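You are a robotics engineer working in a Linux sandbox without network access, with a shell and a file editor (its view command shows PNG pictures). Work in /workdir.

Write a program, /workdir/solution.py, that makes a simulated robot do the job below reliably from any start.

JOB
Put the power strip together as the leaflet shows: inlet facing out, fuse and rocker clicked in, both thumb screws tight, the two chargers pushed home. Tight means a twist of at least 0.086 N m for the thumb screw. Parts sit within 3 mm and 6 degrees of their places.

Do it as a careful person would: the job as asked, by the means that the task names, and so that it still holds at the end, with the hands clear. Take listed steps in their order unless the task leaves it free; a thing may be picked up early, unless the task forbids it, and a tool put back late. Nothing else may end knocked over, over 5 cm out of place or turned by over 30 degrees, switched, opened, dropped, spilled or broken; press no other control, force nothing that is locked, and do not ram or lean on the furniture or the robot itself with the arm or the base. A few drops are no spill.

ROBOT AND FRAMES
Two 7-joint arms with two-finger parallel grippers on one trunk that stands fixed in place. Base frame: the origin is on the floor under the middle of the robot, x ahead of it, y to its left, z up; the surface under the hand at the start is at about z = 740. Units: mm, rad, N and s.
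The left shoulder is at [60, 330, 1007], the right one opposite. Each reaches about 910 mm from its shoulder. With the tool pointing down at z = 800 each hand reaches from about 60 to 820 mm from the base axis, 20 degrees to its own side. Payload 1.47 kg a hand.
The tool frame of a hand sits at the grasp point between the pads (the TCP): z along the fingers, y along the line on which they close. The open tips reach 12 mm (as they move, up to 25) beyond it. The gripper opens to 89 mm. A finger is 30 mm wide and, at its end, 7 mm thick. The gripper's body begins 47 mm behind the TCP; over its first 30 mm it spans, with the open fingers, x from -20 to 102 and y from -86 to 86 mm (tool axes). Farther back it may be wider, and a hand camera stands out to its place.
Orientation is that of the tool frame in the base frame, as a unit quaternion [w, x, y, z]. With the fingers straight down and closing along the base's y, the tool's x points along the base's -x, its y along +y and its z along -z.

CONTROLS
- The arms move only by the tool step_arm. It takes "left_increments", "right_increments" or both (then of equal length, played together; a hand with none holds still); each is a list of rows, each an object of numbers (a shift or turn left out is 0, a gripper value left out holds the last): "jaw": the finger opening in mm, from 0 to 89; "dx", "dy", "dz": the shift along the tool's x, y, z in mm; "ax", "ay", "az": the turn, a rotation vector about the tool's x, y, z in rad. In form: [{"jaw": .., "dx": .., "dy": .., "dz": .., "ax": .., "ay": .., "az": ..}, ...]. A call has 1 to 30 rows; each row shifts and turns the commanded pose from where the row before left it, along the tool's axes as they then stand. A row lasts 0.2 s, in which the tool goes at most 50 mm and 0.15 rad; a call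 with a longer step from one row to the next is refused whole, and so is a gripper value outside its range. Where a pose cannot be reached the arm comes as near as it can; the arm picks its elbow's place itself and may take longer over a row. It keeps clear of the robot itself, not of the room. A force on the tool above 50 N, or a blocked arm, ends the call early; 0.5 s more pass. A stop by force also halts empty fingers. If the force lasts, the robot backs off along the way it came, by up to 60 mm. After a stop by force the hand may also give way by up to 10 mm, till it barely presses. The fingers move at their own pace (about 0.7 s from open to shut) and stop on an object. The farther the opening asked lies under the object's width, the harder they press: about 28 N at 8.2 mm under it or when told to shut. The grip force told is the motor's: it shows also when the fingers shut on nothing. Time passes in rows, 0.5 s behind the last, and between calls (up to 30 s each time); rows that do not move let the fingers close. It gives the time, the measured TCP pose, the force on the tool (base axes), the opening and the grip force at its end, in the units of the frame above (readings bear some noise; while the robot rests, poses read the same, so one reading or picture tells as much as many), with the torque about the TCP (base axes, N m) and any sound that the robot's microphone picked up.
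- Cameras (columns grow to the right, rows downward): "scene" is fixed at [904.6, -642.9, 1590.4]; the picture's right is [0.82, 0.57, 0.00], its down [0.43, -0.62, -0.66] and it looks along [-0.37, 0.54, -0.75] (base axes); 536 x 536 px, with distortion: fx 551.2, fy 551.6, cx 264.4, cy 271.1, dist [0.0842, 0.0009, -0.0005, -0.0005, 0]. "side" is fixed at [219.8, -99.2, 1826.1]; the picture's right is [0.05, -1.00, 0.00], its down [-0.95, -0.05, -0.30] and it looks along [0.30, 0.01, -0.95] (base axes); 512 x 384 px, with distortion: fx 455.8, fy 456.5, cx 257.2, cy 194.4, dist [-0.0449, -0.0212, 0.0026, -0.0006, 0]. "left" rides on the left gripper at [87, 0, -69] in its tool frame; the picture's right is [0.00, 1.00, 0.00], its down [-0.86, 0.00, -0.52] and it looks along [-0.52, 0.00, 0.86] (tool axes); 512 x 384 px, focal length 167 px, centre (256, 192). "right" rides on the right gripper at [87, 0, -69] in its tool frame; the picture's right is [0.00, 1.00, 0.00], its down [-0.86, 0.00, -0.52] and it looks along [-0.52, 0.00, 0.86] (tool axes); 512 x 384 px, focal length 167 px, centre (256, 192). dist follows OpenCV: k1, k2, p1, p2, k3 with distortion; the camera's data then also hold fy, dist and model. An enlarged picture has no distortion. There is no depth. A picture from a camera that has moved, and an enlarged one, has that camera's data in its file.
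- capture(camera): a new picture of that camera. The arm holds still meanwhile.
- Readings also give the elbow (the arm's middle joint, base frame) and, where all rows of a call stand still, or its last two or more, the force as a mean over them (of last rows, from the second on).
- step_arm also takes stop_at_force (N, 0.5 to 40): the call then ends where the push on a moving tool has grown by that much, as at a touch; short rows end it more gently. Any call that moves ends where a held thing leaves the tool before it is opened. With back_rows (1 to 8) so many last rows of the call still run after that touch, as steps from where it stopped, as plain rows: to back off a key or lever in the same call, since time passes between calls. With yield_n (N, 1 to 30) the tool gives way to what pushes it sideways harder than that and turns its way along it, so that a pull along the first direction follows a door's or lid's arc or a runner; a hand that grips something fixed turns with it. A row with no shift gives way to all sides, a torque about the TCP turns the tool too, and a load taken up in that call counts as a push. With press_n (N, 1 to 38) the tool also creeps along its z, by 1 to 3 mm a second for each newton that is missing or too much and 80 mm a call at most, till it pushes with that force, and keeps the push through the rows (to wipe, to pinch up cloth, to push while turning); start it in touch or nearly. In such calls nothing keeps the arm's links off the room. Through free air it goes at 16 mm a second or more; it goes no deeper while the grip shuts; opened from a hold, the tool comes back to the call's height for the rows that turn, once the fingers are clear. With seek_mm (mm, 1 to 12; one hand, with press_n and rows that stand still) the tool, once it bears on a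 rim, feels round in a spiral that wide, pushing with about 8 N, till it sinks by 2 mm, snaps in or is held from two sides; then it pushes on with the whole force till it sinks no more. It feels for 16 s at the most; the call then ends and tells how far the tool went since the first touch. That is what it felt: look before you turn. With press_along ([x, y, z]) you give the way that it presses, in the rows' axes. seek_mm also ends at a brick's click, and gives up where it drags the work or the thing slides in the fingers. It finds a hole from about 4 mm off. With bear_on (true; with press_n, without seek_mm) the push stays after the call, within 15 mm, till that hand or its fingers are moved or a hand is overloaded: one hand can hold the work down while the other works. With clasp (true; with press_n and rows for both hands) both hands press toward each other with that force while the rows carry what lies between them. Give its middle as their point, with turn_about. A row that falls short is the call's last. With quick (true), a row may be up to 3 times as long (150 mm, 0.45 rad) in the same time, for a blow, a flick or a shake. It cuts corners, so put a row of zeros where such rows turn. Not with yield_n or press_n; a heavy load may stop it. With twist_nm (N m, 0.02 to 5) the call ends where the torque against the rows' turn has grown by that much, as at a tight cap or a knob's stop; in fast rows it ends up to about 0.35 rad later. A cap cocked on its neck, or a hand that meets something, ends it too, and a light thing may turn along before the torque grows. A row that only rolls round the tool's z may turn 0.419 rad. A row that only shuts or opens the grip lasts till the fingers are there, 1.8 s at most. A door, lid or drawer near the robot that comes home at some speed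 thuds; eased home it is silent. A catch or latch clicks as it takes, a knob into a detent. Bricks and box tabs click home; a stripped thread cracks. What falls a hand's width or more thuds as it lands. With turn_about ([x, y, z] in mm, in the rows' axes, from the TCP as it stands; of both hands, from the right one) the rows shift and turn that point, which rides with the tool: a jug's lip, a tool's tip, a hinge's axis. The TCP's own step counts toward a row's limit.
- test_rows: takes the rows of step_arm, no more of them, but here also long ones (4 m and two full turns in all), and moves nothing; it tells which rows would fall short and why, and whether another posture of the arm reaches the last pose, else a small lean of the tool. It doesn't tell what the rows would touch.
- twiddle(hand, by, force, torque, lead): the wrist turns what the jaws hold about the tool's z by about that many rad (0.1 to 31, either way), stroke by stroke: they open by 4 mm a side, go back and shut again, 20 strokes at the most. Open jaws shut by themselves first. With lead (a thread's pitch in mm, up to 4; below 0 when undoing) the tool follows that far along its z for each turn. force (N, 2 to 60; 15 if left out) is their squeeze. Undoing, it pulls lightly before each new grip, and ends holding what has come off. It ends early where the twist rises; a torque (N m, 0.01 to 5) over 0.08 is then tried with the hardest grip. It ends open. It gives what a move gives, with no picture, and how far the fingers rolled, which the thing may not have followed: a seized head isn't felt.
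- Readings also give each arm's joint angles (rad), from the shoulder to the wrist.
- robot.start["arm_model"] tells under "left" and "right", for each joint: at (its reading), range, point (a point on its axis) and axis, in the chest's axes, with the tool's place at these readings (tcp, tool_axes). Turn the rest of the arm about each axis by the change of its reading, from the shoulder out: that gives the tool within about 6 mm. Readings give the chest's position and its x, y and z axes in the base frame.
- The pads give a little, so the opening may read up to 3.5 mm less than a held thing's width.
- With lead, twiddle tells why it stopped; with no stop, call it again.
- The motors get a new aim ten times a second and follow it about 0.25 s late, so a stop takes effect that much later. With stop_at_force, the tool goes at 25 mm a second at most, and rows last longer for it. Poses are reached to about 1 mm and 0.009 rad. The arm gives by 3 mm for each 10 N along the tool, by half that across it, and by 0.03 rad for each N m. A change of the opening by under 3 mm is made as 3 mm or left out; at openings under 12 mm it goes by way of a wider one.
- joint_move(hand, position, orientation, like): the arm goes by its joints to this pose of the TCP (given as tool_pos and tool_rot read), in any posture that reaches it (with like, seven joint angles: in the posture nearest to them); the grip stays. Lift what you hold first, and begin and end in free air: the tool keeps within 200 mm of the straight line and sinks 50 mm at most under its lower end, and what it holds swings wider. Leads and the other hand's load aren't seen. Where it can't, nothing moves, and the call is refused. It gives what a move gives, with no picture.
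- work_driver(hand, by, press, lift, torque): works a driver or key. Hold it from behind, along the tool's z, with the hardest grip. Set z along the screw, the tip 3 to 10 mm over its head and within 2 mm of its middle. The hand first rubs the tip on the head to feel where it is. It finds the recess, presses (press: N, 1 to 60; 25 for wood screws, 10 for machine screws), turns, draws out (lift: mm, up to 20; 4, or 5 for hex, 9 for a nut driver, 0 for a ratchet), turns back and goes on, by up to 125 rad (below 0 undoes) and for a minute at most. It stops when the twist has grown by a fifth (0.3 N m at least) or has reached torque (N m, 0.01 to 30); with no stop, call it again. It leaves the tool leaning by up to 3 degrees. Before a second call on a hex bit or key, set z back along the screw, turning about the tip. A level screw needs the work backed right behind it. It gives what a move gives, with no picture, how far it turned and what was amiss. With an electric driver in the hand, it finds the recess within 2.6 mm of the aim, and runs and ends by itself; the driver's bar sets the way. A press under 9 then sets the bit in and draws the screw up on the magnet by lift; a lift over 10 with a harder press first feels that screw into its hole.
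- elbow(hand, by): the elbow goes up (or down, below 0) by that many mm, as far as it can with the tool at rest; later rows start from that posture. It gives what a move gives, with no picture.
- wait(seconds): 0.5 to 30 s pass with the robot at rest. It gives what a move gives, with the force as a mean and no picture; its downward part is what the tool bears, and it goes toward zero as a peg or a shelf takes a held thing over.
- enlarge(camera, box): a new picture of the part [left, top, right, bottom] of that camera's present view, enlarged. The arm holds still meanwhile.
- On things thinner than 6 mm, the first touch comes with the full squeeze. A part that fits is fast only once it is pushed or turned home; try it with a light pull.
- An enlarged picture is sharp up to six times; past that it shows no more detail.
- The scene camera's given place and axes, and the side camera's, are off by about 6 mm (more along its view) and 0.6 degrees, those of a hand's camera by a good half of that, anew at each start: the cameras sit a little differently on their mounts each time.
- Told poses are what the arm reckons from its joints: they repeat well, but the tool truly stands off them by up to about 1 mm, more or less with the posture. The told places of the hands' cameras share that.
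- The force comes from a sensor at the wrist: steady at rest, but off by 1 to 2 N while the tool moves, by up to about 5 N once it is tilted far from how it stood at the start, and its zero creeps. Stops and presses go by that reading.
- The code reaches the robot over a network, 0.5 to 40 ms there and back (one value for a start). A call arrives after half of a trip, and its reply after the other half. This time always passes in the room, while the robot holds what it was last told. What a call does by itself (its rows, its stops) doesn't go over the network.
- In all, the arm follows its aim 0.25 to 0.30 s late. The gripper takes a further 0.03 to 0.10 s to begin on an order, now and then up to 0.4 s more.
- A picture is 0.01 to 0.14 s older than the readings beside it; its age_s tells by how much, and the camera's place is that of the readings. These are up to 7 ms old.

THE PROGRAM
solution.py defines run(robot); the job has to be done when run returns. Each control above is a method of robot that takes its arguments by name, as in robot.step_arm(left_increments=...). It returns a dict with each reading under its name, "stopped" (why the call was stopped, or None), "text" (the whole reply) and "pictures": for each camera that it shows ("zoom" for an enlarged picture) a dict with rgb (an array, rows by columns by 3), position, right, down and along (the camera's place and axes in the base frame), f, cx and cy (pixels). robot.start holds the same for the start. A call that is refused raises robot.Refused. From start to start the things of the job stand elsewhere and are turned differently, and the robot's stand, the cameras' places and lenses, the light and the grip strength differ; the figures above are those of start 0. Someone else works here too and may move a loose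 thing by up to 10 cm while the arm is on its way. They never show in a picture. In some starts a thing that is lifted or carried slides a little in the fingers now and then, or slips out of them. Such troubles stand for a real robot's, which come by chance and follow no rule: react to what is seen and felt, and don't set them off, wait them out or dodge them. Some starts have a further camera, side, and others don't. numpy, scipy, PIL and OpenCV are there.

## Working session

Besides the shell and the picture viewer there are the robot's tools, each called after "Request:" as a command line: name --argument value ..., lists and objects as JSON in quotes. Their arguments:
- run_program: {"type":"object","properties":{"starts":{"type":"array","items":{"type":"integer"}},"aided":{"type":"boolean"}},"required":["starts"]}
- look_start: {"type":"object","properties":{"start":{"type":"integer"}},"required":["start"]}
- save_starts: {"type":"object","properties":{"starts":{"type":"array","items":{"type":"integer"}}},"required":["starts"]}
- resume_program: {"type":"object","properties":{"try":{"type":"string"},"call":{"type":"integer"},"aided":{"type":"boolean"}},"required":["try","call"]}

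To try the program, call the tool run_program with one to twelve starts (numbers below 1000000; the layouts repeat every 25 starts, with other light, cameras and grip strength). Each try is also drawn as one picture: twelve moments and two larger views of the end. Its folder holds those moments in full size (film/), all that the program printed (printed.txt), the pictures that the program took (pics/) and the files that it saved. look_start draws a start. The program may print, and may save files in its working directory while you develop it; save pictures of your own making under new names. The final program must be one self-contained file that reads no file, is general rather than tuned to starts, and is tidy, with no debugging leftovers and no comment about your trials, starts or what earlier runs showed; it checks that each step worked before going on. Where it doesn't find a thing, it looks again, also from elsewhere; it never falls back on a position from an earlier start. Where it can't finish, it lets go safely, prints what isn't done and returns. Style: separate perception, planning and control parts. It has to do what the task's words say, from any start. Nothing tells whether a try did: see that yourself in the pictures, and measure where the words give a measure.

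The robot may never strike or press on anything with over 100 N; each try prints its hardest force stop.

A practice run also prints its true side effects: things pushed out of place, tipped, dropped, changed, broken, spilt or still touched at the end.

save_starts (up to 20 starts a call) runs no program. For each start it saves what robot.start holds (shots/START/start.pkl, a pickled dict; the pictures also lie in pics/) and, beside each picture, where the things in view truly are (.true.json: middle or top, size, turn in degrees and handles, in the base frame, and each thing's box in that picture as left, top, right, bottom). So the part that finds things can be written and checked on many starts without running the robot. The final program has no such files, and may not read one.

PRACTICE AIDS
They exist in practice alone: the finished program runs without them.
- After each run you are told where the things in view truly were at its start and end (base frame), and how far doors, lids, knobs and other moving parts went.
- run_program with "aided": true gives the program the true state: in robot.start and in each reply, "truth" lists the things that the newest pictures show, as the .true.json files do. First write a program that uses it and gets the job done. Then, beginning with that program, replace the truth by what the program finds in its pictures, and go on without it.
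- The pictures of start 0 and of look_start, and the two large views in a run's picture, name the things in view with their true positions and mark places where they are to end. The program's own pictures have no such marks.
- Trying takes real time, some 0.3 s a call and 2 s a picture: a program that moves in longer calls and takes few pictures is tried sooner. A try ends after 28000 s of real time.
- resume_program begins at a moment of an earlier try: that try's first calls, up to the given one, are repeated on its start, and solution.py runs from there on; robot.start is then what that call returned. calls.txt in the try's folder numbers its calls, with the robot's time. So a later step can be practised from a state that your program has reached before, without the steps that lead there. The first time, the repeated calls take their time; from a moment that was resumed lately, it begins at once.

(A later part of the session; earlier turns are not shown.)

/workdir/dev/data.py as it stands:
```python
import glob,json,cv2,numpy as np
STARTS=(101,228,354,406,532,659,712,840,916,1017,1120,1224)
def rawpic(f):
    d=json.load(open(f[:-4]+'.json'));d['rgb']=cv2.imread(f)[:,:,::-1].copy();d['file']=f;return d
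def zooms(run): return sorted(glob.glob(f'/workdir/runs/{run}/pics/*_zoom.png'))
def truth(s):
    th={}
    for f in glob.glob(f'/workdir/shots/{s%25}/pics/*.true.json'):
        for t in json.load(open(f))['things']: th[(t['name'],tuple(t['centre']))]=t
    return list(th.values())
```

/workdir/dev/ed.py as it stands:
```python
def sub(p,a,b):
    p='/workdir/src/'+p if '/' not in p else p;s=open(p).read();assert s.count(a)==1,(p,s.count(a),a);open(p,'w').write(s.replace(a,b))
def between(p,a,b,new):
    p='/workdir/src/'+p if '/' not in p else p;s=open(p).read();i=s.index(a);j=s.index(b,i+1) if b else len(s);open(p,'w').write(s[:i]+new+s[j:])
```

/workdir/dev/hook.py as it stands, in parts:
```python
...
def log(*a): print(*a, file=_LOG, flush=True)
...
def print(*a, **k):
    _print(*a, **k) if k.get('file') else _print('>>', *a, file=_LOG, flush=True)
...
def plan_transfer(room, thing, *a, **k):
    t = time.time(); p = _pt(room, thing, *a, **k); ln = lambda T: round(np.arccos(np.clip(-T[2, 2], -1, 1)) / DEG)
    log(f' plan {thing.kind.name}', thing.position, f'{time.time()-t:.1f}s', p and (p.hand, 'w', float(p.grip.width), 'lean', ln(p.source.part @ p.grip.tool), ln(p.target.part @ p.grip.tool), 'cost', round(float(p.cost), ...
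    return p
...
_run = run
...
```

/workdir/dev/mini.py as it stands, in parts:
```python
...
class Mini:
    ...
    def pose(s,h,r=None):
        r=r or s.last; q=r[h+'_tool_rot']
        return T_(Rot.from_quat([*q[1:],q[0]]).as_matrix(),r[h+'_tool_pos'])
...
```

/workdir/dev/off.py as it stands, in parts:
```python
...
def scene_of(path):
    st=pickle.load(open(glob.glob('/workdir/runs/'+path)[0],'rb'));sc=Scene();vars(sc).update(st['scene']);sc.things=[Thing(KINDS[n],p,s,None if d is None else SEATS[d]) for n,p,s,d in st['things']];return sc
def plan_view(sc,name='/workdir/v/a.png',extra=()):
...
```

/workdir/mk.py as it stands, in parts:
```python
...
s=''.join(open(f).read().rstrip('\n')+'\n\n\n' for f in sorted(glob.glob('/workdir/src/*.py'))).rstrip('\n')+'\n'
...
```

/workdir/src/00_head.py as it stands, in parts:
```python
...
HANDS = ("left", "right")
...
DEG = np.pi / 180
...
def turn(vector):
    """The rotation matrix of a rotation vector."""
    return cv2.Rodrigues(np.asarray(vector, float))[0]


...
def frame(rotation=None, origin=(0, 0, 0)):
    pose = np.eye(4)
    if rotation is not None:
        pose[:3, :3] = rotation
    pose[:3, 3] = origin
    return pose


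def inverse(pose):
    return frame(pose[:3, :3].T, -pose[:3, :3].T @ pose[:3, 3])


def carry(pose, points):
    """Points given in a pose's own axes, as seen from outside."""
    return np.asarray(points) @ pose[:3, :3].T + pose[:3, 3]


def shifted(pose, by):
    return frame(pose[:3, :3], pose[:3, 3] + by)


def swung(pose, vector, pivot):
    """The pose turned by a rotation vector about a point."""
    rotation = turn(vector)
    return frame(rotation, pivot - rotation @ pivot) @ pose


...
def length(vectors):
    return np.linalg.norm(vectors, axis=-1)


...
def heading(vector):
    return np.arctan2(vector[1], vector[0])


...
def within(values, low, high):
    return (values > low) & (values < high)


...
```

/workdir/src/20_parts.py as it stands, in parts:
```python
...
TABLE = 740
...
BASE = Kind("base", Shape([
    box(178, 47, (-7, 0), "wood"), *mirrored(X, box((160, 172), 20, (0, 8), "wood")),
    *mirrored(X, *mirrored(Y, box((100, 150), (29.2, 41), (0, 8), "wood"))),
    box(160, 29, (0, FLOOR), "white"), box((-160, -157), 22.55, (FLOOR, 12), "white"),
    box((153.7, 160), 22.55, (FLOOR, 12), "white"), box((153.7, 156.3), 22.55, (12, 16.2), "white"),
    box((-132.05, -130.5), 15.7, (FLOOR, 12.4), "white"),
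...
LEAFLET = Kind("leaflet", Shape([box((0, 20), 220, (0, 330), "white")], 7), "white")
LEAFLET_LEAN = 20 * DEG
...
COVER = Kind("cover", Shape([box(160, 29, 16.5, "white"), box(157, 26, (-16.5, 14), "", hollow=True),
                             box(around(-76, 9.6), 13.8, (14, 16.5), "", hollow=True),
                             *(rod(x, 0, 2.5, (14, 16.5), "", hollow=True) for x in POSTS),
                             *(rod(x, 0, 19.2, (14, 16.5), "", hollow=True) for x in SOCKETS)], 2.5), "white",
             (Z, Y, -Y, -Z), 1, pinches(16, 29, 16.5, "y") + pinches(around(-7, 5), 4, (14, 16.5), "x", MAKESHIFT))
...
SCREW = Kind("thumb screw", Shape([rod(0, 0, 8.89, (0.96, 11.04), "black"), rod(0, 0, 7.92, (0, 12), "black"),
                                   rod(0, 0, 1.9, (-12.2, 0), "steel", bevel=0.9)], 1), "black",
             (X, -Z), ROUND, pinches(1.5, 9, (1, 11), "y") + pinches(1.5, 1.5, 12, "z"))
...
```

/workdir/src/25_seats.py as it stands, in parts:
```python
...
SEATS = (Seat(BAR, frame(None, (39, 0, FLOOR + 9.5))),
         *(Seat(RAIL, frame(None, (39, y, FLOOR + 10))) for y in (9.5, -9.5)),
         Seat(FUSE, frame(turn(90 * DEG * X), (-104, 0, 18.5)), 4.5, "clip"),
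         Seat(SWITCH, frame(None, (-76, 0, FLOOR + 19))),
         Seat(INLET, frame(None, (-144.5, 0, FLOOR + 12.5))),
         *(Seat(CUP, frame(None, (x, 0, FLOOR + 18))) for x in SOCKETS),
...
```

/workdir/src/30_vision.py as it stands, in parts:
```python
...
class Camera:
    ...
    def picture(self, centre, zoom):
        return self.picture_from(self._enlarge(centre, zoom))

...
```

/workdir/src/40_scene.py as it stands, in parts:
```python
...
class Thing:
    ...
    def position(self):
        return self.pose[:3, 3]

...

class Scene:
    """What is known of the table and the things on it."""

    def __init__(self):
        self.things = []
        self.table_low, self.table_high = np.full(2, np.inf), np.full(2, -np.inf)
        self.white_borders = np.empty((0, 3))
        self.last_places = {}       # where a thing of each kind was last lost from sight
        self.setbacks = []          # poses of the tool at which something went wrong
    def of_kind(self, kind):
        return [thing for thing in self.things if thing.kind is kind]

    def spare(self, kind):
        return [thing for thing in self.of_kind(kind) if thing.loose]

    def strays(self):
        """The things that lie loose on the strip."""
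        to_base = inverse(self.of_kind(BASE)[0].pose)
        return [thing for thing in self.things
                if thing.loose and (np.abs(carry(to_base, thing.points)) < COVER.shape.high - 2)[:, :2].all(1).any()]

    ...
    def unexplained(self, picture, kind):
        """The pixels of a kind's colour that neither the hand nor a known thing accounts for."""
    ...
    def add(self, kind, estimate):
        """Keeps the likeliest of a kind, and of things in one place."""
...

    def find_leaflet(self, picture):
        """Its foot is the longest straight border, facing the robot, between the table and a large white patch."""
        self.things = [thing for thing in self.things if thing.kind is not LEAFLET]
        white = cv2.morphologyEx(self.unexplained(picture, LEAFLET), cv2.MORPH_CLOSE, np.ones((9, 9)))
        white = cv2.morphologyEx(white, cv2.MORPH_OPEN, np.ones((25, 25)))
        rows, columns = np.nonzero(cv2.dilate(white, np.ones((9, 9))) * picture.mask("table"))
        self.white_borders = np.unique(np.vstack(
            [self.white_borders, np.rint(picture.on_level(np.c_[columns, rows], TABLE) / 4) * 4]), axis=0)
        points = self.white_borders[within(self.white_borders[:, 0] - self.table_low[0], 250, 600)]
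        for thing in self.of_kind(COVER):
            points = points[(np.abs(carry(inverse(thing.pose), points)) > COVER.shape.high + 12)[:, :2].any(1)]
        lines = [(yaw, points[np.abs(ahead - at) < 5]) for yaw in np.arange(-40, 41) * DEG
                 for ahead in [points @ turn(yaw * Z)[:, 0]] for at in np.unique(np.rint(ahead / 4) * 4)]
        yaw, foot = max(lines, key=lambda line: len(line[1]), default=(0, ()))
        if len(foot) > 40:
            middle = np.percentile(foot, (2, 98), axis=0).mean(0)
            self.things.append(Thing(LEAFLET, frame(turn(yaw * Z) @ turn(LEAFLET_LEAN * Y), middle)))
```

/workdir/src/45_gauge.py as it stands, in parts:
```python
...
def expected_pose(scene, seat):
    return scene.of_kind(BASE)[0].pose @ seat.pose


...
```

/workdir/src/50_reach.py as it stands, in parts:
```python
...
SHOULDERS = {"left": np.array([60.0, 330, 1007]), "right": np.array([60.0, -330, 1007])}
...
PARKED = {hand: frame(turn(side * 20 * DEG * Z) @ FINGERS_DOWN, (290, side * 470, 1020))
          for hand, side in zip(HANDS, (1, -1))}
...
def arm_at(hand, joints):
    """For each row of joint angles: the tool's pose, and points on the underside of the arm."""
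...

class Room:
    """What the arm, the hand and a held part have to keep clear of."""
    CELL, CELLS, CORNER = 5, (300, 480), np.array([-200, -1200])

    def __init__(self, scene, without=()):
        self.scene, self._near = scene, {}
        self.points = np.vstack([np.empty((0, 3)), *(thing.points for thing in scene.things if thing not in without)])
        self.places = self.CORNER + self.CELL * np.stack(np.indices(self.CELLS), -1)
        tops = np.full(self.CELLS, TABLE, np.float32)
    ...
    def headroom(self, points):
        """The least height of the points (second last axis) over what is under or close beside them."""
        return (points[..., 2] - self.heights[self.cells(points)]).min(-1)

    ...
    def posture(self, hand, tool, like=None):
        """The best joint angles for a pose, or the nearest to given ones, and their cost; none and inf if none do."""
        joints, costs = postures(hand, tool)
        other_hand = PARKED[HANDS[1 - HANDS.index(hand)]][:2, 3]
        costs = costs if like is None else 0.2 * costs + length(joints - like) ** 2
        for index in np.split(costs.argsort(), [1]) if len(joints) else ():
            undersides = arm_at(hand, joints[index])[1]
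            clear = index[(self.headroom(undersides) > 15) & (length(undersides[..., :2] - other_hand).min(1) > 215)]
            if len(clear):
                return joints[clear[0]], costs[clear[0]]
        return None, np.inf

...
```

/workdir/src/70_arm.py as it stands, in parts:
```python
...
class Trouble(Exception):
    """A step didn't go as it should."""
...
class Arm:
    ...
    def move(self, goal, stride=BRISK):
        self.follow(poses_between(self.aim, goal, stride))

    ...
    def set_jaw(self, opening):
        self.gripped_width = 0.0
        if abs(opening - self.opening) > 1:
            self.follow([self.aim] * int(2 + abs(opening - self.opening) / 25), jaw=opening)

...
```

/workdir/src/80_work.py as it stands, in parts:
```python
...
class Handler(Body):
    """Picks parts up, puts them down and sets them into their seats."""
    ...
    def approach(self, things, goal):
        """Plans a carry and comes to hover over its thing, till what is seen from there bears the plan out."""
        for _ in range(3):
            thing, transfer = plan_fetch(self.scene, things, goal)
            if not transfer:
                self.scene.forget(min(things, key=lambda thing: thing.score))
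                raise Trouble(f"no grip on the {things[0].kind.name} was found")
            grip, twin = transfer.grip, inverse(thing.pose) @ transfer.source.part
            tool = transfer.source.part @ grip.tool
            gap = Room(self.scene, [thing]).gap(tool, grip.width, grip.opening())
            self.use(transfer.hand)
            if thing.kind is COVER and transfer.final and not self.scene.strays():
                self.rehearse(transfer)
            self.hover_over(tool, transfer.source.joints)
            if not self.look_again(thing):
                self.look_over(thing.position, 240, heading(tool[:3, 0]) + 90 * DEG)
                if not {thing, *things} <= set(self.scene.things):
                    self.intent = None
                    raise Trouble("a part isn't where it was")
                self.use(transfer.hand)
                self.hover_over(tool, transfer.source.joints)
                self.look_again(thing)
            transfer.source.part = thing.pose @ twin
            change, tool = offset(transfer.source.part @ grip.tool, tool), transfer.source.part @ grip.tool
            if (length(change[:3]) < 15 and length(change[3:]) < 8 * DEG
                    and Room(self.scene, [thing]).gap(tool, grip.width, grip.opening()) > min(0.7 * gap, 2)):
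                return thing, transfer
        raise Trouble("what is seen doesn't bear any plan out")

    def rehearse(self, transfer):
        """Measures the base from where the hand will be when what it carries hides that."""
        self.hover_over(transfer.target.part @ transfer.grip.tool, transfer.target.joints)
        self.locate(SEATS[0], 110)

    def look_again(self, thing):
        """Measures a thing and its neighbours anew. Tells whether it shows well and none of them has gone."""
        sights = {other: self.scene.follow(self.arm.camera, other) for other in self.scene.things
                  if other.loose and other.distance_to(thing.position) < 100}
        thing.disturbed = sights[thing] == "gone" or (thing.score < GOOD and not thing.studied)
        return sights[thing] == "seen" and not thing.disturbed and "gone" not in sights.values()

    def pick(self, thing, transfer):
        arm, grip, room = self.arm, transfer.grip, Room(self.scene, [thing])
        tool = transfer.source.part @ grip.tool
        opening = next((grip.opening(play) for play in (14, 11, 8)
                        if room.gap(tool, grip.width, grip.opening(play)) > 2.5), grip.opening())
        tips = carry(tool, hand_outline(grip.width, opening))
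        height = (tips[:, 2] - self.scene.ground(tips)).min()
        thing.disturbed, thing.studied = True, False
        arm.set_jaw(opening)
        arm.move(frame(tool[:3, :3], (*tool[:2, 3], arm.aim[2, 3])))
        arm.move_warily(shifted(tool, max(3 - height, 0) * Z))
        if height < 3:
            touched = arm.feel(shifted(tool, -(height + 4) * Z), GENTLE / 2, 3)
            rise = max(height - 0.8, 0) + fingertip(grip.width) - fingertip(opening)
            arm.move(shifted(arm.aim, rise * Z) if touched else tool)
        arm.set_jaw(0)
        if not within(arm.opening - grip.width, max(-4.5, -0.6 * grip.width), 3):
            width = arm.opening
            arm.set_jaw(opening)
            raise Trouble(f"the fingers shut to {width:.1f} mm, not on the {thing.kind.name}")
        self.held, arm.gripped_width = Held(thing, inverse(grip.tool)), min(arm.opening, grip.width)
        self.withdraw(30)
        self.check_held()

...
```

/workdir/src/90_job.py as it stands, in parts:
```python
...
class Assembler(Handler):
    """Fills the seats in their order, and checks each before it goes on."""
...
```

```bash
cd /workdir && export OMP_NUM_THREADS=1 && cat > /tmp/a.py <<'E'
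exec(open('/workdir/dev/off.py').read())
sc=scene_of('025*1453/state_12.pkl');th=max(sc.of_kind(SCREW),key=lambda t:t.position[1]);seat=SEATS[12]
print([(t.kind.name,t.position,heading(t.pose[:3,0])/DEG) for t in sc.things if t.kind is LEAFLET],sc.table_low,sc.table_high)
p=plan_transfer(sc,th,shifted(expected_pose(sc,seat),5*Z));T=p.target.part@p.grip.tool;U=arm_at(p.hand,p.target.joints[None])[1][0]
print(T[:3,3],T[:3,2],T[:3,0],U.reshape(4,-1,3)[:,0])
a=plan_view(sc,None,[U,sc.white_borders])[60:760,150:1150]
b=cv2.imread(glob.glob('/workdir/runs/025*1453/pics/*scene.png')[0]);b=cv2.resize(b,(700,700))
cv2.imwrite('/workdir/v/a.png',np.hstack([a,b]))
E
python3 /tmp/a.py
```

```text
[('leaflet', array([ 640.  , -247.04,  740.  ]), np.float64(0.0))] [ 228.2  -726.93] [925.73 571.98]
[450.05  56.61 813.52] [-0.86 -0.5   0.  ] [-0.  0.  1.] [[350.5  291.94 969.59]
 [523.8  255.46 928.27]
 [640.14 220.48 794.35]
 [657.24 177.75 763.49]]
```

View /workdir/v/a.png

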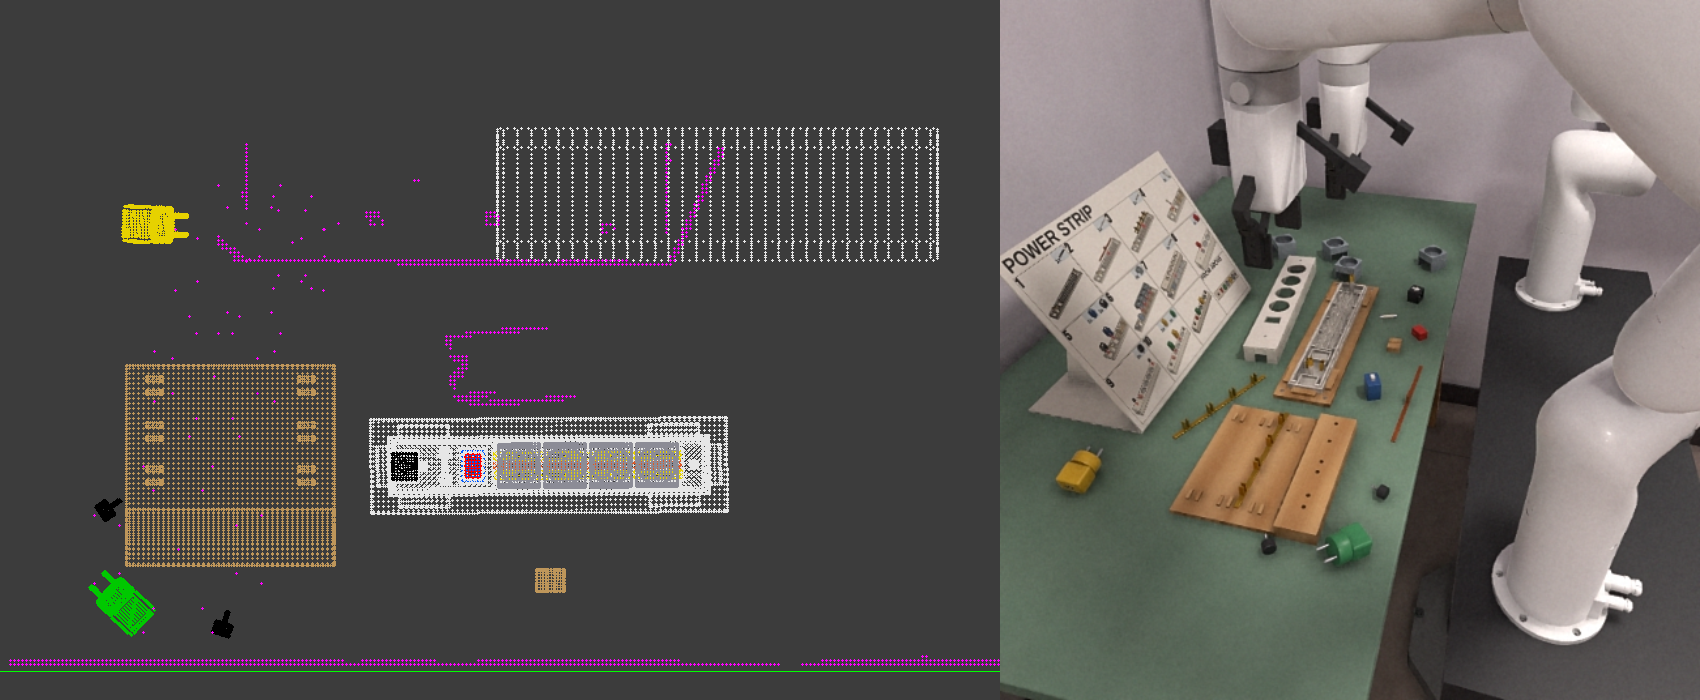

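```bash
cd /workdir && export OMP_NUM_THREADS=1 && python3 - <<'E'
exec(open('/workdir/dev/ed.py').read())
between('40_scene.py','    def find_leaflet',None,'''    def find_leaflet(self, picture):
        """Its foot is the longest straight border, facing the robot, between the table and a large white patch.

        While only a part of that has been seen, it is taken to go on at either end."""
        self.things = [thing for thing in self.things if thing.kind is not LEAFLET]
        white = cv2.morphologyEx(self.unexplained(picture, LEAFLET), cv2.MORPH_CLOSE, np.ones((9, 9)))
        white = cv2.morphologyEx(white, cv2.MORPH_OPEN, np.ones((25, 25)))
        rows, columns = np.nonzero(cv2.dilate(white, np.ones((9, 9))) * picture.mask("table"))
        self.white_borders = points = np.unique(np.vstack(
            [self.white_borders, np.rint(picture.on_level(np.c_[columns, rows], TABLE) / 4) * 4]), axis=0)
        points = points[within(points[:, :2], self.table_low + (250, 60), self.table_high - (0, 60)).all(1)]
        for thing in self.of_kind(COVER):
            points = points[(np.abs(carry(inverse(thing.pose), points)) > COVER.shape.high + 12)[:, :2].any(1)]
        half_width = LEAFLET.shape.high[1]
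        axes, foot = longest_border(points, 2 * half_width + 10)
        if len(foot) > 40:
            for middle in {round(foot[:, 1].min() + half_width, -1), round(foot[:, 1].max() - half_width, -1)}:
                place = axes @ (foot[:, 0].mean(), middle, TABLE)
                self.things.append(Thing(LEAFLET, frame(axes @ turn(LEAFLET_LEAN * Y), place)))
''')
sub('40_scene.py','class Scene:','''def longest_border(points, most):
    """The straight piece, facing the robot and so long at most, that has the most points: its axes, and those in them."""
    best = np.eye(3), points[:0]
    for axes in (turn(yaw * DEG * Z) for yaw in range(-40, 41)):
        local = points @ axes
        for ahead in np.unique(np.rint(local[:, 0] / 4) * 4):
            line = local[np.abs(local[:, 0] - ahead) < 5]
            if len(line) > len(best[1]):
                pieces = within(line[:, 1] - line[:, 1:2], -1, most)
                best = max(best, (axes, line[pieces[pieces.sum(1).argmax()]]), key=lambda piece: len(piece[1]))
    return best


class Scene:''')
E
cat > /tmp/a.py <<'E'
exec(open('/workdir/dev/off.py').read())
class P:
    def mask(s,c): return np.zeros((50,50),bool)
    def on_level(s,p,h): return np.empty((0,3))
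Scene.unexplained=lambda s,p,k:np.zeros((50,50),'u1')
sc=scene_of('025*1453/state_12.pkl');w=sc.white_borders;print('1453 y of points on the foot line',np.unique(w[abs(w[:,0]-640)<5,1])[:8])
for R in sorted(glob.glob('/workdir/runs/02[245]*')):
    o=[]
    for st in ('0','end'):
        sc=scene_of(R.split('/')[-1]+f'/state_{st}.pkl');B=sc.of_kind(BASE)[0].position;f=lambda:[(*(t.position-B)[:2].round().astype(int).tolist(),round(heading(t.pose[:3,0])/DEG)) for t in sc.of_kind(LEAFLET)]
        a=f();t0=time.time();sc.find_leaflet(P());o+=[a,f()]
    print(R[-4:],int(R[-4:])%25,round(B[0]),*o,sc.table_high.round(),f'{time.time()-t0:.1f}')
E
python3 /tmp/a.py | tr -d ','
```

```text
1453 y of points on the foot line [-728. -724. -204. -200. -196. -192. -188. -184.]
1412 12 634 [(243 43 2)] [(242 49 2)] [(244 44 2)] [(244 51 2)] [1127.  468.] 0.1
1415 15 684 [(233 -12 -3)] [(233 -8 -3)] [(234 -11 -3)] [(234 -8 -3)] [1177.  519.] 0.1
1417 17 534 [(203 14 1)] [(203 14 1)] [(204 14 1)] [(204 13 1)] [1033.  468.] 0.1
1421 21 635 [(250 -57 9)] [(248 -53 9)] [(250 -58 9)] [(248 -53 9)] [1122.  620.] 0.1
1424 24 584 [(203 -115 8)] [(203 -121 8) (202 -111 8)] [(204 -116 8)] [(204 -122 8) (202 -112 8)] [1070.  568.] 0.1
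1431 6 534 [(259 -83 2)] [(260 -82 2)] [(258 -85 2)] [(259 -84 2)] [1017.  568.] 0.0
1432 7 685 [(251 -45 -2)] [(251 -43 -2)] [(251 -46 -2)] [(250 -43 -2)] [1190.  681.] 0.0
1433 8 534 [(256 -39 3)] [(255 -39 3)] [(258 -39 3)] [(257 -38 3)] [1021.  471.] 0.1
1435 10 533 [(236 -81 -1)] [(235 -74 -1) (235 -84 -1)] [(239 -80 -1)] [(238 -74 -1) (238 -84 -1)] [1037.  693.] 0.0
1436 11 584 [(245 45 -10)] [(244 44 -10) (246 54 -10)] [(246 48 -10)] [(245 44 -10) (247 54 -10)] [1081.  520.] 0.1
1438 13 634 [(230 9 4)] [(230 9 4) (231 -1 4)] [(230 10 4)] [(230 10 4) (231 0 4)] [1125.  620.] 0.1
1439 14 534 [(231 -96 -3)] [(231 -90 -3)] [(232 -96 -3)] [(231 -90 -3)] [1021.  519.] 0.0
1440 15 684 [(234 -12 -3)] [(234 -9 -3)] [(234 -15 -2)] [(235 -13 -2)] [1187.  520.] 0.1
1443 18 584 [(236 -14 0)] [(234 -20 0) (234 -10 0)] [(236 -14 0)] [(234 -20 0) (234 -10 0)] [1076.  568.] 0.0
1444 19 584 [(256 -97 -5)] [(255 -93 -5)] [(256 -84 -6)] [(256 -78 -6) (254 -98 -6)] [1064.  530.] 0.0
1445 20 584 [(230 120 0)] [(230 120 0)] [(234 120 0)] [(233 120 0)] [1079.  471.] 0.0
1447 22 536 [(196 -49 0)] [(196 -49 0)] [(196 -50 0)] [(197 -50 0)] [1021.  519.] 0.1
1448 23 584 [(253 -14 7)] [(254 -18 7)] [(255 -16 7)] [(255 -19 7)] [1079.  469.] 0.1
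1450 0 584 [(219 -46 5)] [(218 -43 5)] [(218 -42 5)] [(219 -40 5)] [1070.  570.] 0.1
1451 1 684 [(262 72 -5)] [(262 66 -5) (262 76 -5)] [(262 73 -5)] [(262 68 -5) (263 77 -5)] [1184.  528.] 0.0
1452 2 634 [(211 -73 9)] [(212 -78 9)] [(212 -73 9)] [(212 -78 9)] [1115.  620.] 0.1
1453 3 435 [(206 -167 0)] [(204 100 0)] [(205 -166 0)] [(203 101 0)] [926. 572.] 0.1
1454 4 633 [(249 -88 0)] [(249 -90 0)] [(251 -88 0)] [(251 -91 0)] [1112.  519.] 0.1
1455 5 635 [(246 -108 7)] [(246 -104 7)] [(247 -108 7)] [(246 -104 7)] [1122.  518.] 0.1
1456 6 534 [(260 -84 2)] [(260 -83 2)] [(260 -84 2)] [(260 -83 2)] [1032.  571.] 0.0
1459 9 685 [(236 76 -12)] [(236 70 -12)] [(237 78 -12)] [(237 71 -12)] [1168.  622.] 0.1
1462 12 635 [(242 43 2)] [(242 41 2)] [(243 42 2)] [(244 41 2)] [1114.  470.] 0.1
1465 15 684 [(223 -223 -3)] [(233 -18 -3) (233 -8 -3)] [(224 -221 -3)] [(234 -17 -3) (234 -7 -3)] [1166.  519.] 0.0
1466 16 584 [(264 -21 2)] [(264 -20 2)] [(264 -22 2)] [(264 -20 2)] [1098.  631.] 0.1
1471 21 634 [(250 -56 9)] [(247 -53 9)] [(252 -55 9)] [(250 -52 9)] [1135.  621.] 0.1
```

```bash
cd /workdir && export OMP_NUM_THREADS=1 && cat > /tmp/a.py <<'E'
exec(open('/workdir/dev/off.py').read())
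def dist(h,q):
    o=HANDS[1-HANDS.index(h)];L=np.linspace(SHOULDERS[o],PARKED[o][:3,3],3)[:,:2];U=arm_at(h,q[None])[1][0];return length(U[:,None,:2]-L).min(0).round()
for st in ('13','13b'):
    sc=scene_of(f'025*1453/state_{st}.pkl');th=sc.spare(SCREW)[0];seat=SEATS[13]
    p=plan_transfer(sc,th,shifted(expected_pose(sc,seat),5*Z));print(p.hand,p.cost,p.final,dist(p.hand,p.source.joints),dist(p.hand,p.target.joints))
E
python3 /tmp/a.py; python3 - <<'E'
exec(open('/workdir/dev/ed.py').read())
sub('50_reach.py','''            clear = index[(self.headroom(undersides) > 15) & (length(undersides[..., :2] - other_hand).min(1) > 215)]
''','''            clear = index[(self.headroom(undersides) > 15) & clear_of_other_arm(hand, undersides)]
''')
sub('50_reach.py','''        other_hand = PARKED[HANDS[1 - HANDS.index(hand)]][:2, 3]
''','')
sub('50_reach.py','''class Room:''','''def clear_of_other_arm(hand, points):
    """Whether the points (second last axis) keep away from the parked arm, as seen from above."""
    other = HANDS[1 - HANDS.index(hand)]
    along_arm = np.linspace(SHOULDERS[other], PARKED[other][:3, 3], 3)
    return length((points[..., None, :] - along_arm)[..., :2]).min((-1, -2)) > 205


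class Room:''')
E
python3 /tmp/a.py; sed -n '655,672p;745,762p' runs/025*1451/log.txt | grep -v 'rescan' | cut -c1-200; sed -n '515,545p' runs/025*1466/log.txt | grep 'rocker' | cut -c1-200
```

```text
right 5.950254440307617 True [ 15.  97. 230.] [605. 674. 731.]
left 6.661804676055908 True [448. 519. 607.] [107. 131. 221.]
left 7.677844047546387 True [450. 522. 610.] [222. 255. 328.]
left 7.6778998374938965 True [450. 522. 610.] [222. 255. 328.]
  #504 t884.0 join l n0 j  [513.6 305.4 981.9] F [-0.4  0.1  1.1] w 88.8 0.1 dq 0.04
  #505 t885.7 join l n0 j  [ 289.7  470.3 1020. ] F [-0.3  0.   1. ] w 88.8 0.1 dq 0.02
  #506 t887.5 join r n0 j  [ 488.9 -330.3  967.3] F [-0.9  0.   1.7] w 88.8 0.0 dq 0.04
  #507 t890.0 join r n0 j  [528.4 -34.5 818.8] F [-0.8 -0.1  1.6] w 88.8 0.1 dq 0.03
  TRUE thumb screw [543. -43. 749.  60.  90.]
  fit#508 follow thumb screw e0.79 c0.88 seen1.00 d [-0.02 -0.85  0.04] [ 0.01  0.02 -0.3 ] at [542.98 -43.05 748.92] 
  fit#509 follow yellow charger e0.71 c0.93 seen0.73 d [-0.34 -0.01 -0.59] [1.74 1.32 1.59] at [606.64  10.87 757.54] 
  #510 t893.3 step r n4 j32.0  [527.8 -33.4 817.5] F [-0.8 -0.1  1.8] w 31.6 0.0 
  #511 t894.1 step r n1 j  [528.5 -34.7 817.5] F [-0.8 -0.3  1.8] w 31.6 0.1 
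  #512 t896.6 step r n10 j {'stop_at_force': 5} [527.8 -34.5 767.9] F [-0.8 -0.1  1.8] w 31.6 0.1 
  #513 t899.2 step r n12 j {'stop_at_force': 3} [528.2 -34.3 764.4] F [-0.7 -0.2  2. ] w 31.6 0.1  stopped in row 10 (right hand): force
  #514 t900.0 step r n1 j  [527.9 -34.4 766.7] F [-0.7 -0.2  1.4] w 31.6 0.0 
  #515 t901.3 step r n3 j0.0  [527.8 -34.3 767.6] F [-0.6 -0.3  1.4] w 0.0 22.3 
  #516 t903.1 step r n3 j32.0  [527.8 -34.3 767.7] F [-0.7 -0.2  1.4] w 32.0 0.0 
>> thumb screw: the fingers shut to 0.0 mm, not on the thumb screw
  #517 t904.7 step r n5 j  [528.2 -34.4 811.7] F [-0.5  0.   1.7] w 32.0 0.0 
  #518 t906.4 step r n4 j89.0  [528.5 -34.5 812. ] F [-0.7  0.   1.6] w 88.4 0.1 
  #519 t910.3 join r n0 j  [454.2 -34.6 987.4] F [-1.  -0.1  1.7] w 88.4 0.0 dq 0.09
  #575 t1128.4 step r n5 j  [ 684.3 -275.3  863.7] F [-0.9  0.   1.5] w 27.6 0.1 
  #576 t1130.4 step r n4 j89.0  [ 684.3 -274.6  863.5] F [-0.8  0.1  1.5] w 88.4 0.1 
== state 14 call 576 cpu 220
STEP 14 green charger
 plan green charger [856.33 165.56 757.22] 6.6s ('left', 'w', 64.0, 'lean', 61, 30, 'cost', 9.32, False, array([-11.  ,   0.  ,  16.23]))
  #577 t1139.6 join r n0 j  [ 289.9 -470.1 1020. ] F [-1.  -0.1  1.7] w 88.4 0.0 dq 0.01
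  #578 t1141.5 join l n0 j  [ 660.1  325.6 1023.1] F [-0.5 -0.1  0.9] w 88.8 0.1 dq 0.03
  #579 t1143.5 join l n0 j  [851.5 173.1 825. ] F [-1.1 -0.2  1.1] w 88.8 0.1 dq 0.03
  fit#580 follow green charger e0.76 c0.94 seen1.00 d [-1.37 -0.1   0.73] [ 0.05 -0.02 -0.15] at [854.96 165.46 757.94] 
  #581 t1144.9 step l n2 j78.0  [851.4 173.2 824.9] F [-1.  -0.1  1.2] w 78.0 0.1 
  #582 t1145.7 step l n1 j  [850.4 172.8 824.8] F [-1.   0.   1.3] w 78.0 0.0 
  #583 t1148.2 step l n10 j {'stop_at_force': 5} [850.4 174.  775.8] F [-1.   0.2  1.1] w 78.0 0.0 
  #584 t1150.0 step l n5 j0.0  [850.2 173.7 775.5] F [-0.9  0.   0.9] w 48.8 27.7 
  #585 t1151.6 step l n3 j78.0  [850.1 173.7 775.5] F [-1.2 -0.1  1. ] w 78.4 0.4 
>> green charger: the fingers shut to 48.8 mm, not on the green charger
  #586 t1153.2 step l n5 j  [849.9 173.6 820.1] F [-1.3 -0.2  0.8] w 78.4 0.1 
  #587 t1154.3 step l n2 j89.0  [849.7 173.7 820.7] F [-0.9 -0.2  0.7] w 88.8 0.1 
  #588 t1157.5 join l n0 j  [747.4 179.8 976.3] F [-0.7  0.   0.8] w 88.8 0.1 dq 0.01
STEP 11 rocker
 plan rocker [516.88 101.04 747.92] 4.0s ('left', 'w', 18.0, 'lean', 0, 0, 'cost', 1.69, True, array([-6.  ,  0.  , 25.46]))
  fit#433 follow rocker e0.70 c1.00 seen1.00 d [0.22 0.44 0.17] [-0.01  0.09  0.72] at [517.1  101.49 748.09] 
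>> rocker: the fingers shut to 0.0 mm, not on the rocker
  TRUE red rocker [502. 163. 748. -69.   0.]
```

```bash
cd /workdir && awk '/^STEP 14/{p=1} /^STEP 15/{p=0} p' runs/025*1465/log.txt | grep 'green\|stopped\|j0.0' | grep -v 'study\|rescan' | cut -c1-175 | head -32; echo; awk '/^STEP 10/{p=1} /^STEP 11/{p=0} p' runs/025*1459/log.txt | grep 'TRUE\|>>\|high\|plan\|stopped\|seek\|locate\|misfit' | cut -c1-175 | head -40; for r in runs/025*; do echo -n "${r: -4}: "; awk '/^STEP 10/{p=1} /^STEP 11/{p=0} p&&/^  high/{printf "%s %s  ",g,$2} p&&/ step /{g=$4}' $r/log.txt | tr -s ' '; done
```

```text
STEP 14 green charger
 plan green charger [625.97  62.47 762.83] 5.7s ('left', 'w', 36.0, 'lean', 45, 60, 'cost', 4.38, True, array([-8.72,  0.  , 30.84]))
  fit#666 follow green charger e0.77 c0.58 seen1.00 d [0.7  1.01 1.31] [-0.92 -1.06  1.37] at [626.67  63.48 764.15] 
  #669 t1232.9 step l n10 j {'stop_at_force': 5} [615.6  38.  800.5] F [ 3.1 -0.1 -0.8] w 40.7 0.0  stopped in row 8 (left hand): force
>> green charger: the hand met something on its way down
  TRUE green charger [ 628.   63.  764. -161.  100.]
  ident#678 green charger e0.68 c0.97 seen1.00 s0.66 [628.  63. 763.] [ 0.92 -0.33 -0.19]
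  STUDIED green charger s0.58 kept True [627.94  63.14 764.28] -160 101 36s
STEP 14 green charger
 plan green charger [627.94  63.14 764.28] 6.8s ('right', 'w', 36.0, 'lean', 58, 45, 'cost', 5.24, True, array([-1.98,  0.  , 35.39]))
  fit#691 tight green charger e0.82 c0.75 seen1.00 d [ 0.16 -0.54 -0.02] [-0.04  0.01  0.38] at [628.1   62.59 764.26] 
  #694 t1296.1 step r n10 j {'stop_at_force': 5} [616.5  35.9 789.6] F [ 0.4 -0.1  0.7] w 42.2 1.4  stopped in row 10 (right hand): force
>> green charger: the hand met something on its way down
  TRUE green charger [ 630.   63.  764. -165.  100.]
  ident#703 green charger e0.70 c0.88 seen1.00 s0.63 [630.  61. 768.] [ 0.99  0.06 -0.14]
  STUDIED green charger s0.60 kept True [630.61  61.84 764.8 ] -165 100 44s
STEP 14 green charger
 plan green charger [630.61  61.84 764.8 ] 6.4s ('left', 'w', 36.0, 'lean', 45, 60, 'cost', 7.26, True, array([-3.72,  0.  , 27.84]))
  fit#716 tight green charger e0.84 c0.52 seen1.00 d [-0.93  1.7  -0.6 ] [-0.01 -0.01  0.36] at [629.69  63.54 764.19] 
  #720 t1365.6 step l n3 j0.0  [617.5  44.6 781. ] F [ 1.1  1.2 -0.9] w 36.3 28.4 
  TRUE green charger [627.  59. 830. 169. 106.]
  fit#722 held green charger e0.34 c0.74 seen0.90 d [-1.64 -0.33 -6.98] [0.71 5.55 0.59] at [626.89  61.16 833.29] 0.10/0.34/0.18
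>> green charger: the green charger isn't made out between the fingers
  FORGET green charger [630.  64. 827.] assemble
  #725 t1375.3 step l n30 j {'stop_at_force': 3.5} [549.7 -19.7 780.4] F [ 3.4  0.4 -0.7] w 36.3 27.7  stopped in row 22 (left hand): force
  TRUE green charger [559.  -3. 758. 168.  90.]
  ident#734 green charger e0.67 c0.93 seen1.00 s0.64 [559.  -3. 758.] [ 0.  1. -0.]
  STUDIED green charger s0.71 kept True [559.25  -3.48 758.  ] 168 90 36s
STEP 14 green charger
 plan green charger [559.25  -3.48 758.  ] 0.1s ('right', 'w', 25.6, 'lean', 60, 30, 'cost', 2.57, True, array([ 8.5 ,  0.  , 34.26]))
  fit#746 tight green charger e0.82 c1.00 seen1.00 d [ 0.38 -0.55 -0.45] [ 0.04 -0.02 -0.05] at [559.63  -4.03 757.55] 
  #750 t1439.8 step r n12 j {'stop_at_force': 3} [553.  -37.5 765.4] F [ 0.7 -0.7  0.8] w 39.6 0.0  stopped in row 10 (right hand): force

 plan cover [810.16 -28.37 756.67] 12.7s ('right', 'w', 10.0, 'lean', 45, 45, 'cost', 12.8, False, array([-21.78,   7.  ,  31.66]))
  TRUE strip cover [810. -28. 787. -87.   0.]
  TRUE strip cover [ 688. -333.  786.  -30.    0.]
  #411 t551.5 step r n10 j {'stop_at_force': 3.5} [ 679.3 -336.1  794.6] F [ 0.4 -0.1  0. ] w 7.1 27.8  stopped in row 10 (right hand): force
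 plan cover [ 688.5  -333.63  756.5 ] 0.1s ('right', 'w', 58.0, 'lean', 0, 0, 'cost', 1.28, True, array([ 0.  ,  0.  , 11.21]))
  TRUE strip cover [ 689. -333.  756.  -30.    0.]
  fit#416 locate base e0.65 c0.64 seen0.43 d [-0.41  1.61  0.25] [-0.02 -0.01 -0.09] at [685.57 -28.4  747.25] 
  TRUE strip cover [686. -28. 831. -90.   0.]
  TRUE strip cover [686. -27. 811. -90.   0.]
  #433 t587.1 step r n9 j {'stop_at_force': 3.5} [685.3 -28.5 788.7] F [ 0.5  0.  -0.9] w 58.0 28.2  stopped in row 7 (right hand): force
  high 2.32
  #434 t596.4 step r n2 j {'press_n': 8, 'seek_mm': 3, 'press_along': [0.01, -0.0, 1.0]} [684.1 -31.8 786.1] F [1.8 0.8 0.3] w 58.0 27.7  the right tool went since the first t
  high -0.28
  TRUE copper earth bar [685. -70. 762. -90.   0.]
  TRUE brass contact rail [694. -70. 763.  90.   0.]
  TRUE brass contact rail [675. -70. 763.  90.   0.]
  TRUE switch block [684.  45. 772.  90.   0.]
  TRUE socket cup [685.  -1. 771.  90.   0.]
  TRUE socket cup [685. -47. 771. -90.   0.]
  TRUE socket cup [ 685. -139.  771.   90.    0.]
  TRUE socket cup [685. -93. 771.  90.   0.]
  TRUE strip cover [684. -31. 775. -90.   0.]
  TRUE cartridge fuse [685.  73. 766.  90.   1.]
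  misfit [ 3.1  -1.47  0.02  0.17]
  misfit [ 2.89 -1.49  0.08  0.22]
  misfit [ 2.6  -1.42  0.06  0.18]
>> cover: the cover doesn't sit as it should
 plan cover [684.16 -31.24 776.3 ] 0.1s ('right', 'w', 58.0, 'lean', 15, 15, 'cost', 1.43, True, array([ 0.  ,  0.  , 14.67]))
  TRUE strip cover [684. -30. 832. -90.   0.]
  TRUE strip cover [685. -29. 830. -90.   1.]
  TRUE strip cover [686. -28. 810. -90.   0.]
  #477 t679.9 step r n9 j {'stop_at_force': 3.5} [686.5 -31.9 793. ] F [ 0.3  0.  -0.1] w 58.0 28.1  stopped in row 7 (right hand): force
  high 3.59
  #478 t690.6 step r n2 j {'press_n': 8, 'seek_mm': 3, 'press_along': [0.26, 0.0, 0.97]} [686.2 -33.2 788.6] F [-0.2 -0.6  0.8] w 58.0 27.7  the right tool went since the firs
  high -0.82
  TRUE mains inlet [686. 115. 765. -90.   0.]
  TRUE socket cup [686.   1. 771.  90.   0.]
  TRUE strip cover [686. -29. 775. -90.   0.]
  TRUE cartridge fuse [686.  75. 766.  90.   1.]
  misfit [ 0.56  0.44 -0.02  0.22]
1450: r 1.81 r -0.58 1451: r 0.15 1452: r 0.15 1453: r 1.92 r -0.67 1454: r -0.02 1455: r 2.95 r 0.25 1456: r 1.08 1459: r 2.32 r -0.28 r 3.59 r -0.82 1462: r -0.15 1465: r -0.18 1466: r 0.84 1471: r 0.18 
```

```bash
cd /workdir && cat > /tmp/a.py <<'E'
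import re,glob,numpy as np
np.set_printoptions(precision=1,suppress=True,floatmode='fixed',sign=' ')
A=lambda s:np.array(s.split(),float)
for R in sorted(glob.glob('/workdir/runs/02[245]*')):
    L=open(R+'/log.txt').read()
    if 'STEP 11' not in L: continue
    i=L.index('STEP 10');j=L.index('  high',i)
    loc=[A(m)[:2] for m in re.findall(r'locate base .* at \[(.*?)\]',L[:i])];reh=[A(m)[:2] for m in re.findall(r'locate base .* at \[(.*?)\]',L[i:j])]
    held=A(re.findall(r'held cover .* at \[(.*?)\]',L[i:j])[-1])[:2];tr=A(re.findall(r'TRUE strip cover \[(.*?)\]',L[i:j])[-1])[:2]
    fu=A(re.findall(r'TRUE cartridge fuse \[(.*?)\]',L[:i])[-1])[:2]-(0,104);nom=np.round((fu-(35,20))/50)*50+(35,20)
    print(R[-4:],'fuse',fu-nom,'last',loc[-1]-nom,'mean8',np.mean(loc[-8:],0)-nom,'reh',reh[-1]-nom if reh and '025' in R else '-','heldfit',held-nom,'true',tr-nom,L[j:j+12].split()[1])
E
python3 /tmp/a.py
```

```text
1412 fuse [ 0.0  0.0] last [-1.0  0.9] mean8 [-0.6  0.6] reh - heldfit [-1.0  0.3] true [-1.0  0.0] -0.59
1417 fuse [ 0.0  1.0] last [-0.7  0.8] mean8 [-0.7 -0.3] reh - heldfit [-0.5  0.6] true [-1.0  1.0] -0.21
1421 fuse [ 0.0  1.0] last [ 0.8 -0.1] mean8 [ 0.1 -0.1] reh - heldfit [ 1.2 -0.1] true [ 1.0  0.0] 0.16
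1424 fuse [ 0.0  1.0] last [-0.4 -0.5] mean8 [-0.1 -0.5] reh - heldfit [ 0.1 -1.1] true [ 0.0 -2.0] 1.86
1431 fuse [ 0.0  0.0] last [-2.4  0.8] mean8 [-2.1 -0.2] reh - heldfit [-2.7  0.4] true [-2.0  1.0] -0.78
1432 fuse [ 1.0  0.0] last [ 1.6 -1.9] mean8 [ 1.0 -1.8] reh - heldfit [ 1.0 -2.1] true [ 1.0 -2.0] 2.92
1433 fuse [-1.0  1.0] last [-0.6  0.4] mean8 [-0.3  1.0] reh - heldfit [-0.7  0.0] true [ 0.0  0.0] 0.56
1435 fuse [ 1.0  0.0] last [-0.4  0.4] mean8 [-0.1  0.8] reh - heldfit [-0.6 -0.1] true [ 0.0  0.0] 0.1
1438 fuse [-1.0  0.0] last [-0.5  1.4] mean8 [-0.5  0.2] reh - heldfit [ 0.0  1.4] true [ 0.0  1.0] -0.09
1439 fuse [ 0.0  1.0] last [-0.9  0.2] mean8 [ 0.1 -0.6] reh - heldfit [-0.6  0.1] true [-1.0  1.0] -0.06
1440 fuse [ 1.0  0.0] last [-0.5 -0.6] mean8 [ 0.6 -0.0] reh - heldfit [-1.4 -0.3] true [-1.0  0.0] 0.24
1444 fuse [ 0.0  0.0] last [-0.5 -0.8] mean8 [-0.9  0.3] reh - heldfit [-0.9 -1.7] true [ 0.0 -1.0] -0.46
1445 fuse [ 1.0  1.0] last [ 1.0  0.5] mean8 [ 0.6  0.3] reh - heldfit [ 1.0  0.2] true [ 1.0  0.0] -0.22
1447 fuse [ 1.0  0.0] last [ 1.5 -0.5] mean8 [ 1.4  0.3] reh - heldfit [ 1.9 -0.3] true [ 1.0 -1.0] -0.04
1448 fuse [ 1.0  0.0] last [ 0.6 -0.5] mean8 [-0.1 -0.2] reh - heldfit [ 1.4 -0.7] true [ 2.0 -1.0] -0.25
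1450 fuse [ 0.0  1.0] last [-0.7 -0.3] mean8 [-0.5 -0.6] reh [-1.1  1.8] heldfit [-1.1  2.3] true [ 0.0  3.0] 1.81
1451 fuse [ 0.0  1.0] last [-1.4  0.4] mean8 [-1.2  0.4] reh [-0.8  0.6] heldfit [-1.0  0.4] true [-1.0  1.0] 0.15
1452 fuse [ 1.0  0.0] last [-0.9  0.2] mean8 [-0.5 -0.8] reh [-1.3 -0.2] heldfit [-0.9 -0.7] true [-1.0  0.0] 0.15
1453 fuse [ 0.0  1.0] last [-0.5  0.5] mean8 [-0.4  0.5] reh [-0.8  2.6] heldfit [-1.1  2.1] true [-1.0  2.0] 1.92
1454 fuse [ 1.0  0.0] last [ 0.1  0.5] mean8 [-0.0  0.5] reh [ 0.4  0.6] heldfit [ 0.3 -0.4] true [ 1.0  0.0] -0.02
1455 fuse [ 1.0  0.0] last [ 0.6 -0.6] mean8 [ 0.8 -0.7] reh [ 0.2  2.0] heldfit [ 0.7  1.9] true [ 0.0  2.0] 2.95
1456 fuse [-1.0  0.0] last [-1.0 -0.2] mean8 [-0.8 -0.5] reh [-1.1  1.3] heldfit [-1.0  1.0] true [-1.0  2.0] 1.08
1459 fuse [ 1.0  0.0] last [ 1.0 -0.0] mean8 [ 0.7 -0.5] reh [ 0.6  1.6] heldfit [ 1.0  2.6] true [ 1.0  3.0] 2.32
1462 fuse [ 0.0  1.0] last [-1.0  0.6] mean8 [-0.5 -0.2] reh [-0.5  0.4] heldfit [-0.1  0.8] true [ 0.0  1.0] -0.15
1465 fuse [ 0.0  1.0] last [ 0.4 -1.1] mean8 [ 0.3 -1.6] reh [ 0.3 -0.6] heldfit [ 1.1 -0.7] true [ 1.0  1.0] -0.18
1466 fuse [ 0.0  0.0] last [ 0.1  0.2] mean8 [ 0.2 -0.6] reh [-0.9  0.8] heldfit [-1.3  0.6] true [-2.0  1.0] 0.84
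1471 fuse [ 0.0  1.0] last [ 0.5  1.1] mean8 [ 0.1  0.9] reh [ 0.1  0.9] heldfit [-0.2  0.9] true [ 0.0  1.0] 0.18
```

```bash
cd /workdir && python3 - <<'E'
exec(open('/workdir/dev/ed.py').read())
sub('80_work.py','''            if thing.kind is COVER and transfer.final and not self.scene.strays():
                self.rehearse(transfer)
''','')
between('80_work.py','    def rehearse','    def look_again','')
sub('80_work.py','''        arm.move(frame(tool[:3, :3], (*tool[:2, 3], arm.aim[2, 3])))
''','''        along_pads = Z - tool[2, 1] * tool[:3, 1]
        arm.move(shifted(tool, along_pads * (arm.aim - tool)[2, 3] / along_pads[2]))
''')
E
for r in runs/01[4-9]* runs/02[0245]*; do [ -f $r/log.txt ] && grep -B1 -H 'slipped from' $r/log.txt | grep -v '^--' | sed 's/runs.//;s/_start/ /;s/.log.txt.//' | paste - - | sed 's/F \[.*>>/ /;s/: the part.*//' | cut -c1-110; done
```

```text
019 1404  #217 t235.6 step l n4 j  [620.3 235.2 815.2]   rail
019 1404  #247 t271.2 step l n4 j  [619.2 235.9 816. ]   rail
019 1406  #208 t221.8 join l n0 j  [550.1 -40.1 845.6]   rail
024 1433  #200 t180.1 join r n0 j  [528.7  23.4 866. ]   rail
024 1436  #158 t115.5 join l n0 j  [653.4  28.7 832.4]   earth bar
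024 1440  #402 t451.1 join r n0 j  [ 608.8 -303.3  849.7]   socket cup
024 1440  #577 t670.6 join l n0 j  [693.7 381.9 835.8]   cover
024 1443  #168 t113.7 join r n0 j  [ 584.6 -118.4  848.8]   earth bar
024 1444  #170 t184.7 join l n0 j  [756.2 120.1 846.8]   rail
024 1444  #363 t514.2 step r n7 j  [ 790.3 -495.9  859. ]   socket cup
024 1447  #377 t463.6 join r n0 j  [ 469.5 -340.9  853.1]   socket cup
025 1454  #222 t246.8 step l n5 j  [619.2 236.  814.6]   rail
025 1456  #598 t1131.0 join r n0 j  [408.4  41.3 867. ]   yellow charger
025 1471  #157 t175.7 join l n0 j  [690.7 320.7 814.6]   rail
```

```bash
cd /workdir && cat mk.py && cat > exp/letgo.py <<'E'
# practice only: lets go of parts over the base, to exercise the recovery
WHICH, LAST, CHANCE = (0, 1, 2), 2, 0.6
import zlib
class Done(Exception): pass
_ins = Handler.insert; _seen = set()
def _ins2(s, seat, twin):
    i = [a is seat for a in SEATS].index(True)
    if i in WHICH and i not in _seen and (_seen.add(i) or RNG.random() < CHANCE):
        a = s.arm; d = RNG.uniform(-1, 1, 3) * (20, 25, 10 * DEG)
        with suppress(Trouble): a.move(swung(shifted(a.aim, (d[0], d[1], 0)), d[2] * Z, a.aim[:3, 3]))
        log('LETGO', i, d); a.set_jaw(a.opening + 14); a.set_jaw(0)
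        raise Trouble('let go on purpose')
    return _ins(s, seat, twin)
Handler.insert = _ins2
_os = Assembler.open_seats
Assembler.open_seats = lambda s: [a for a in _os(s) if any(a is b for b in SEATS[:LAST + 1])]
def main(robot):
    global RNG
    RNG = np.random.default_rng(zlib.crc32(robot.start['pictures']['left']['rgb'].tobytes())); _run(robot)
E
./mk.py dev exp/letgo.py
```

```text
#!/usr/bin/env python3
# mk.py final | mk.py dev [exp.py] [state.pkl]
import sys,glob,base64,zlib
s=''.join(open(f).read().rstrip('\n')+'\n\n\n' for f in sorted(glob.glob('/workdir/src/*.py'))).rstrip('\n')+'\n'
if sys.argv[1]=='dev':
    s+=open('/workdir/dev/hook.py').read()
    for a in sys.argv[2:]:
        s+=open(a).read() if a.endswith('.py') else f'\nSTATE={base64.b64encode(zlib.compress(open(a,"rb").read()))!r}\n'
open('/workdir/solution.py','w').write(s);compile(s,'solution.py','exec')
```

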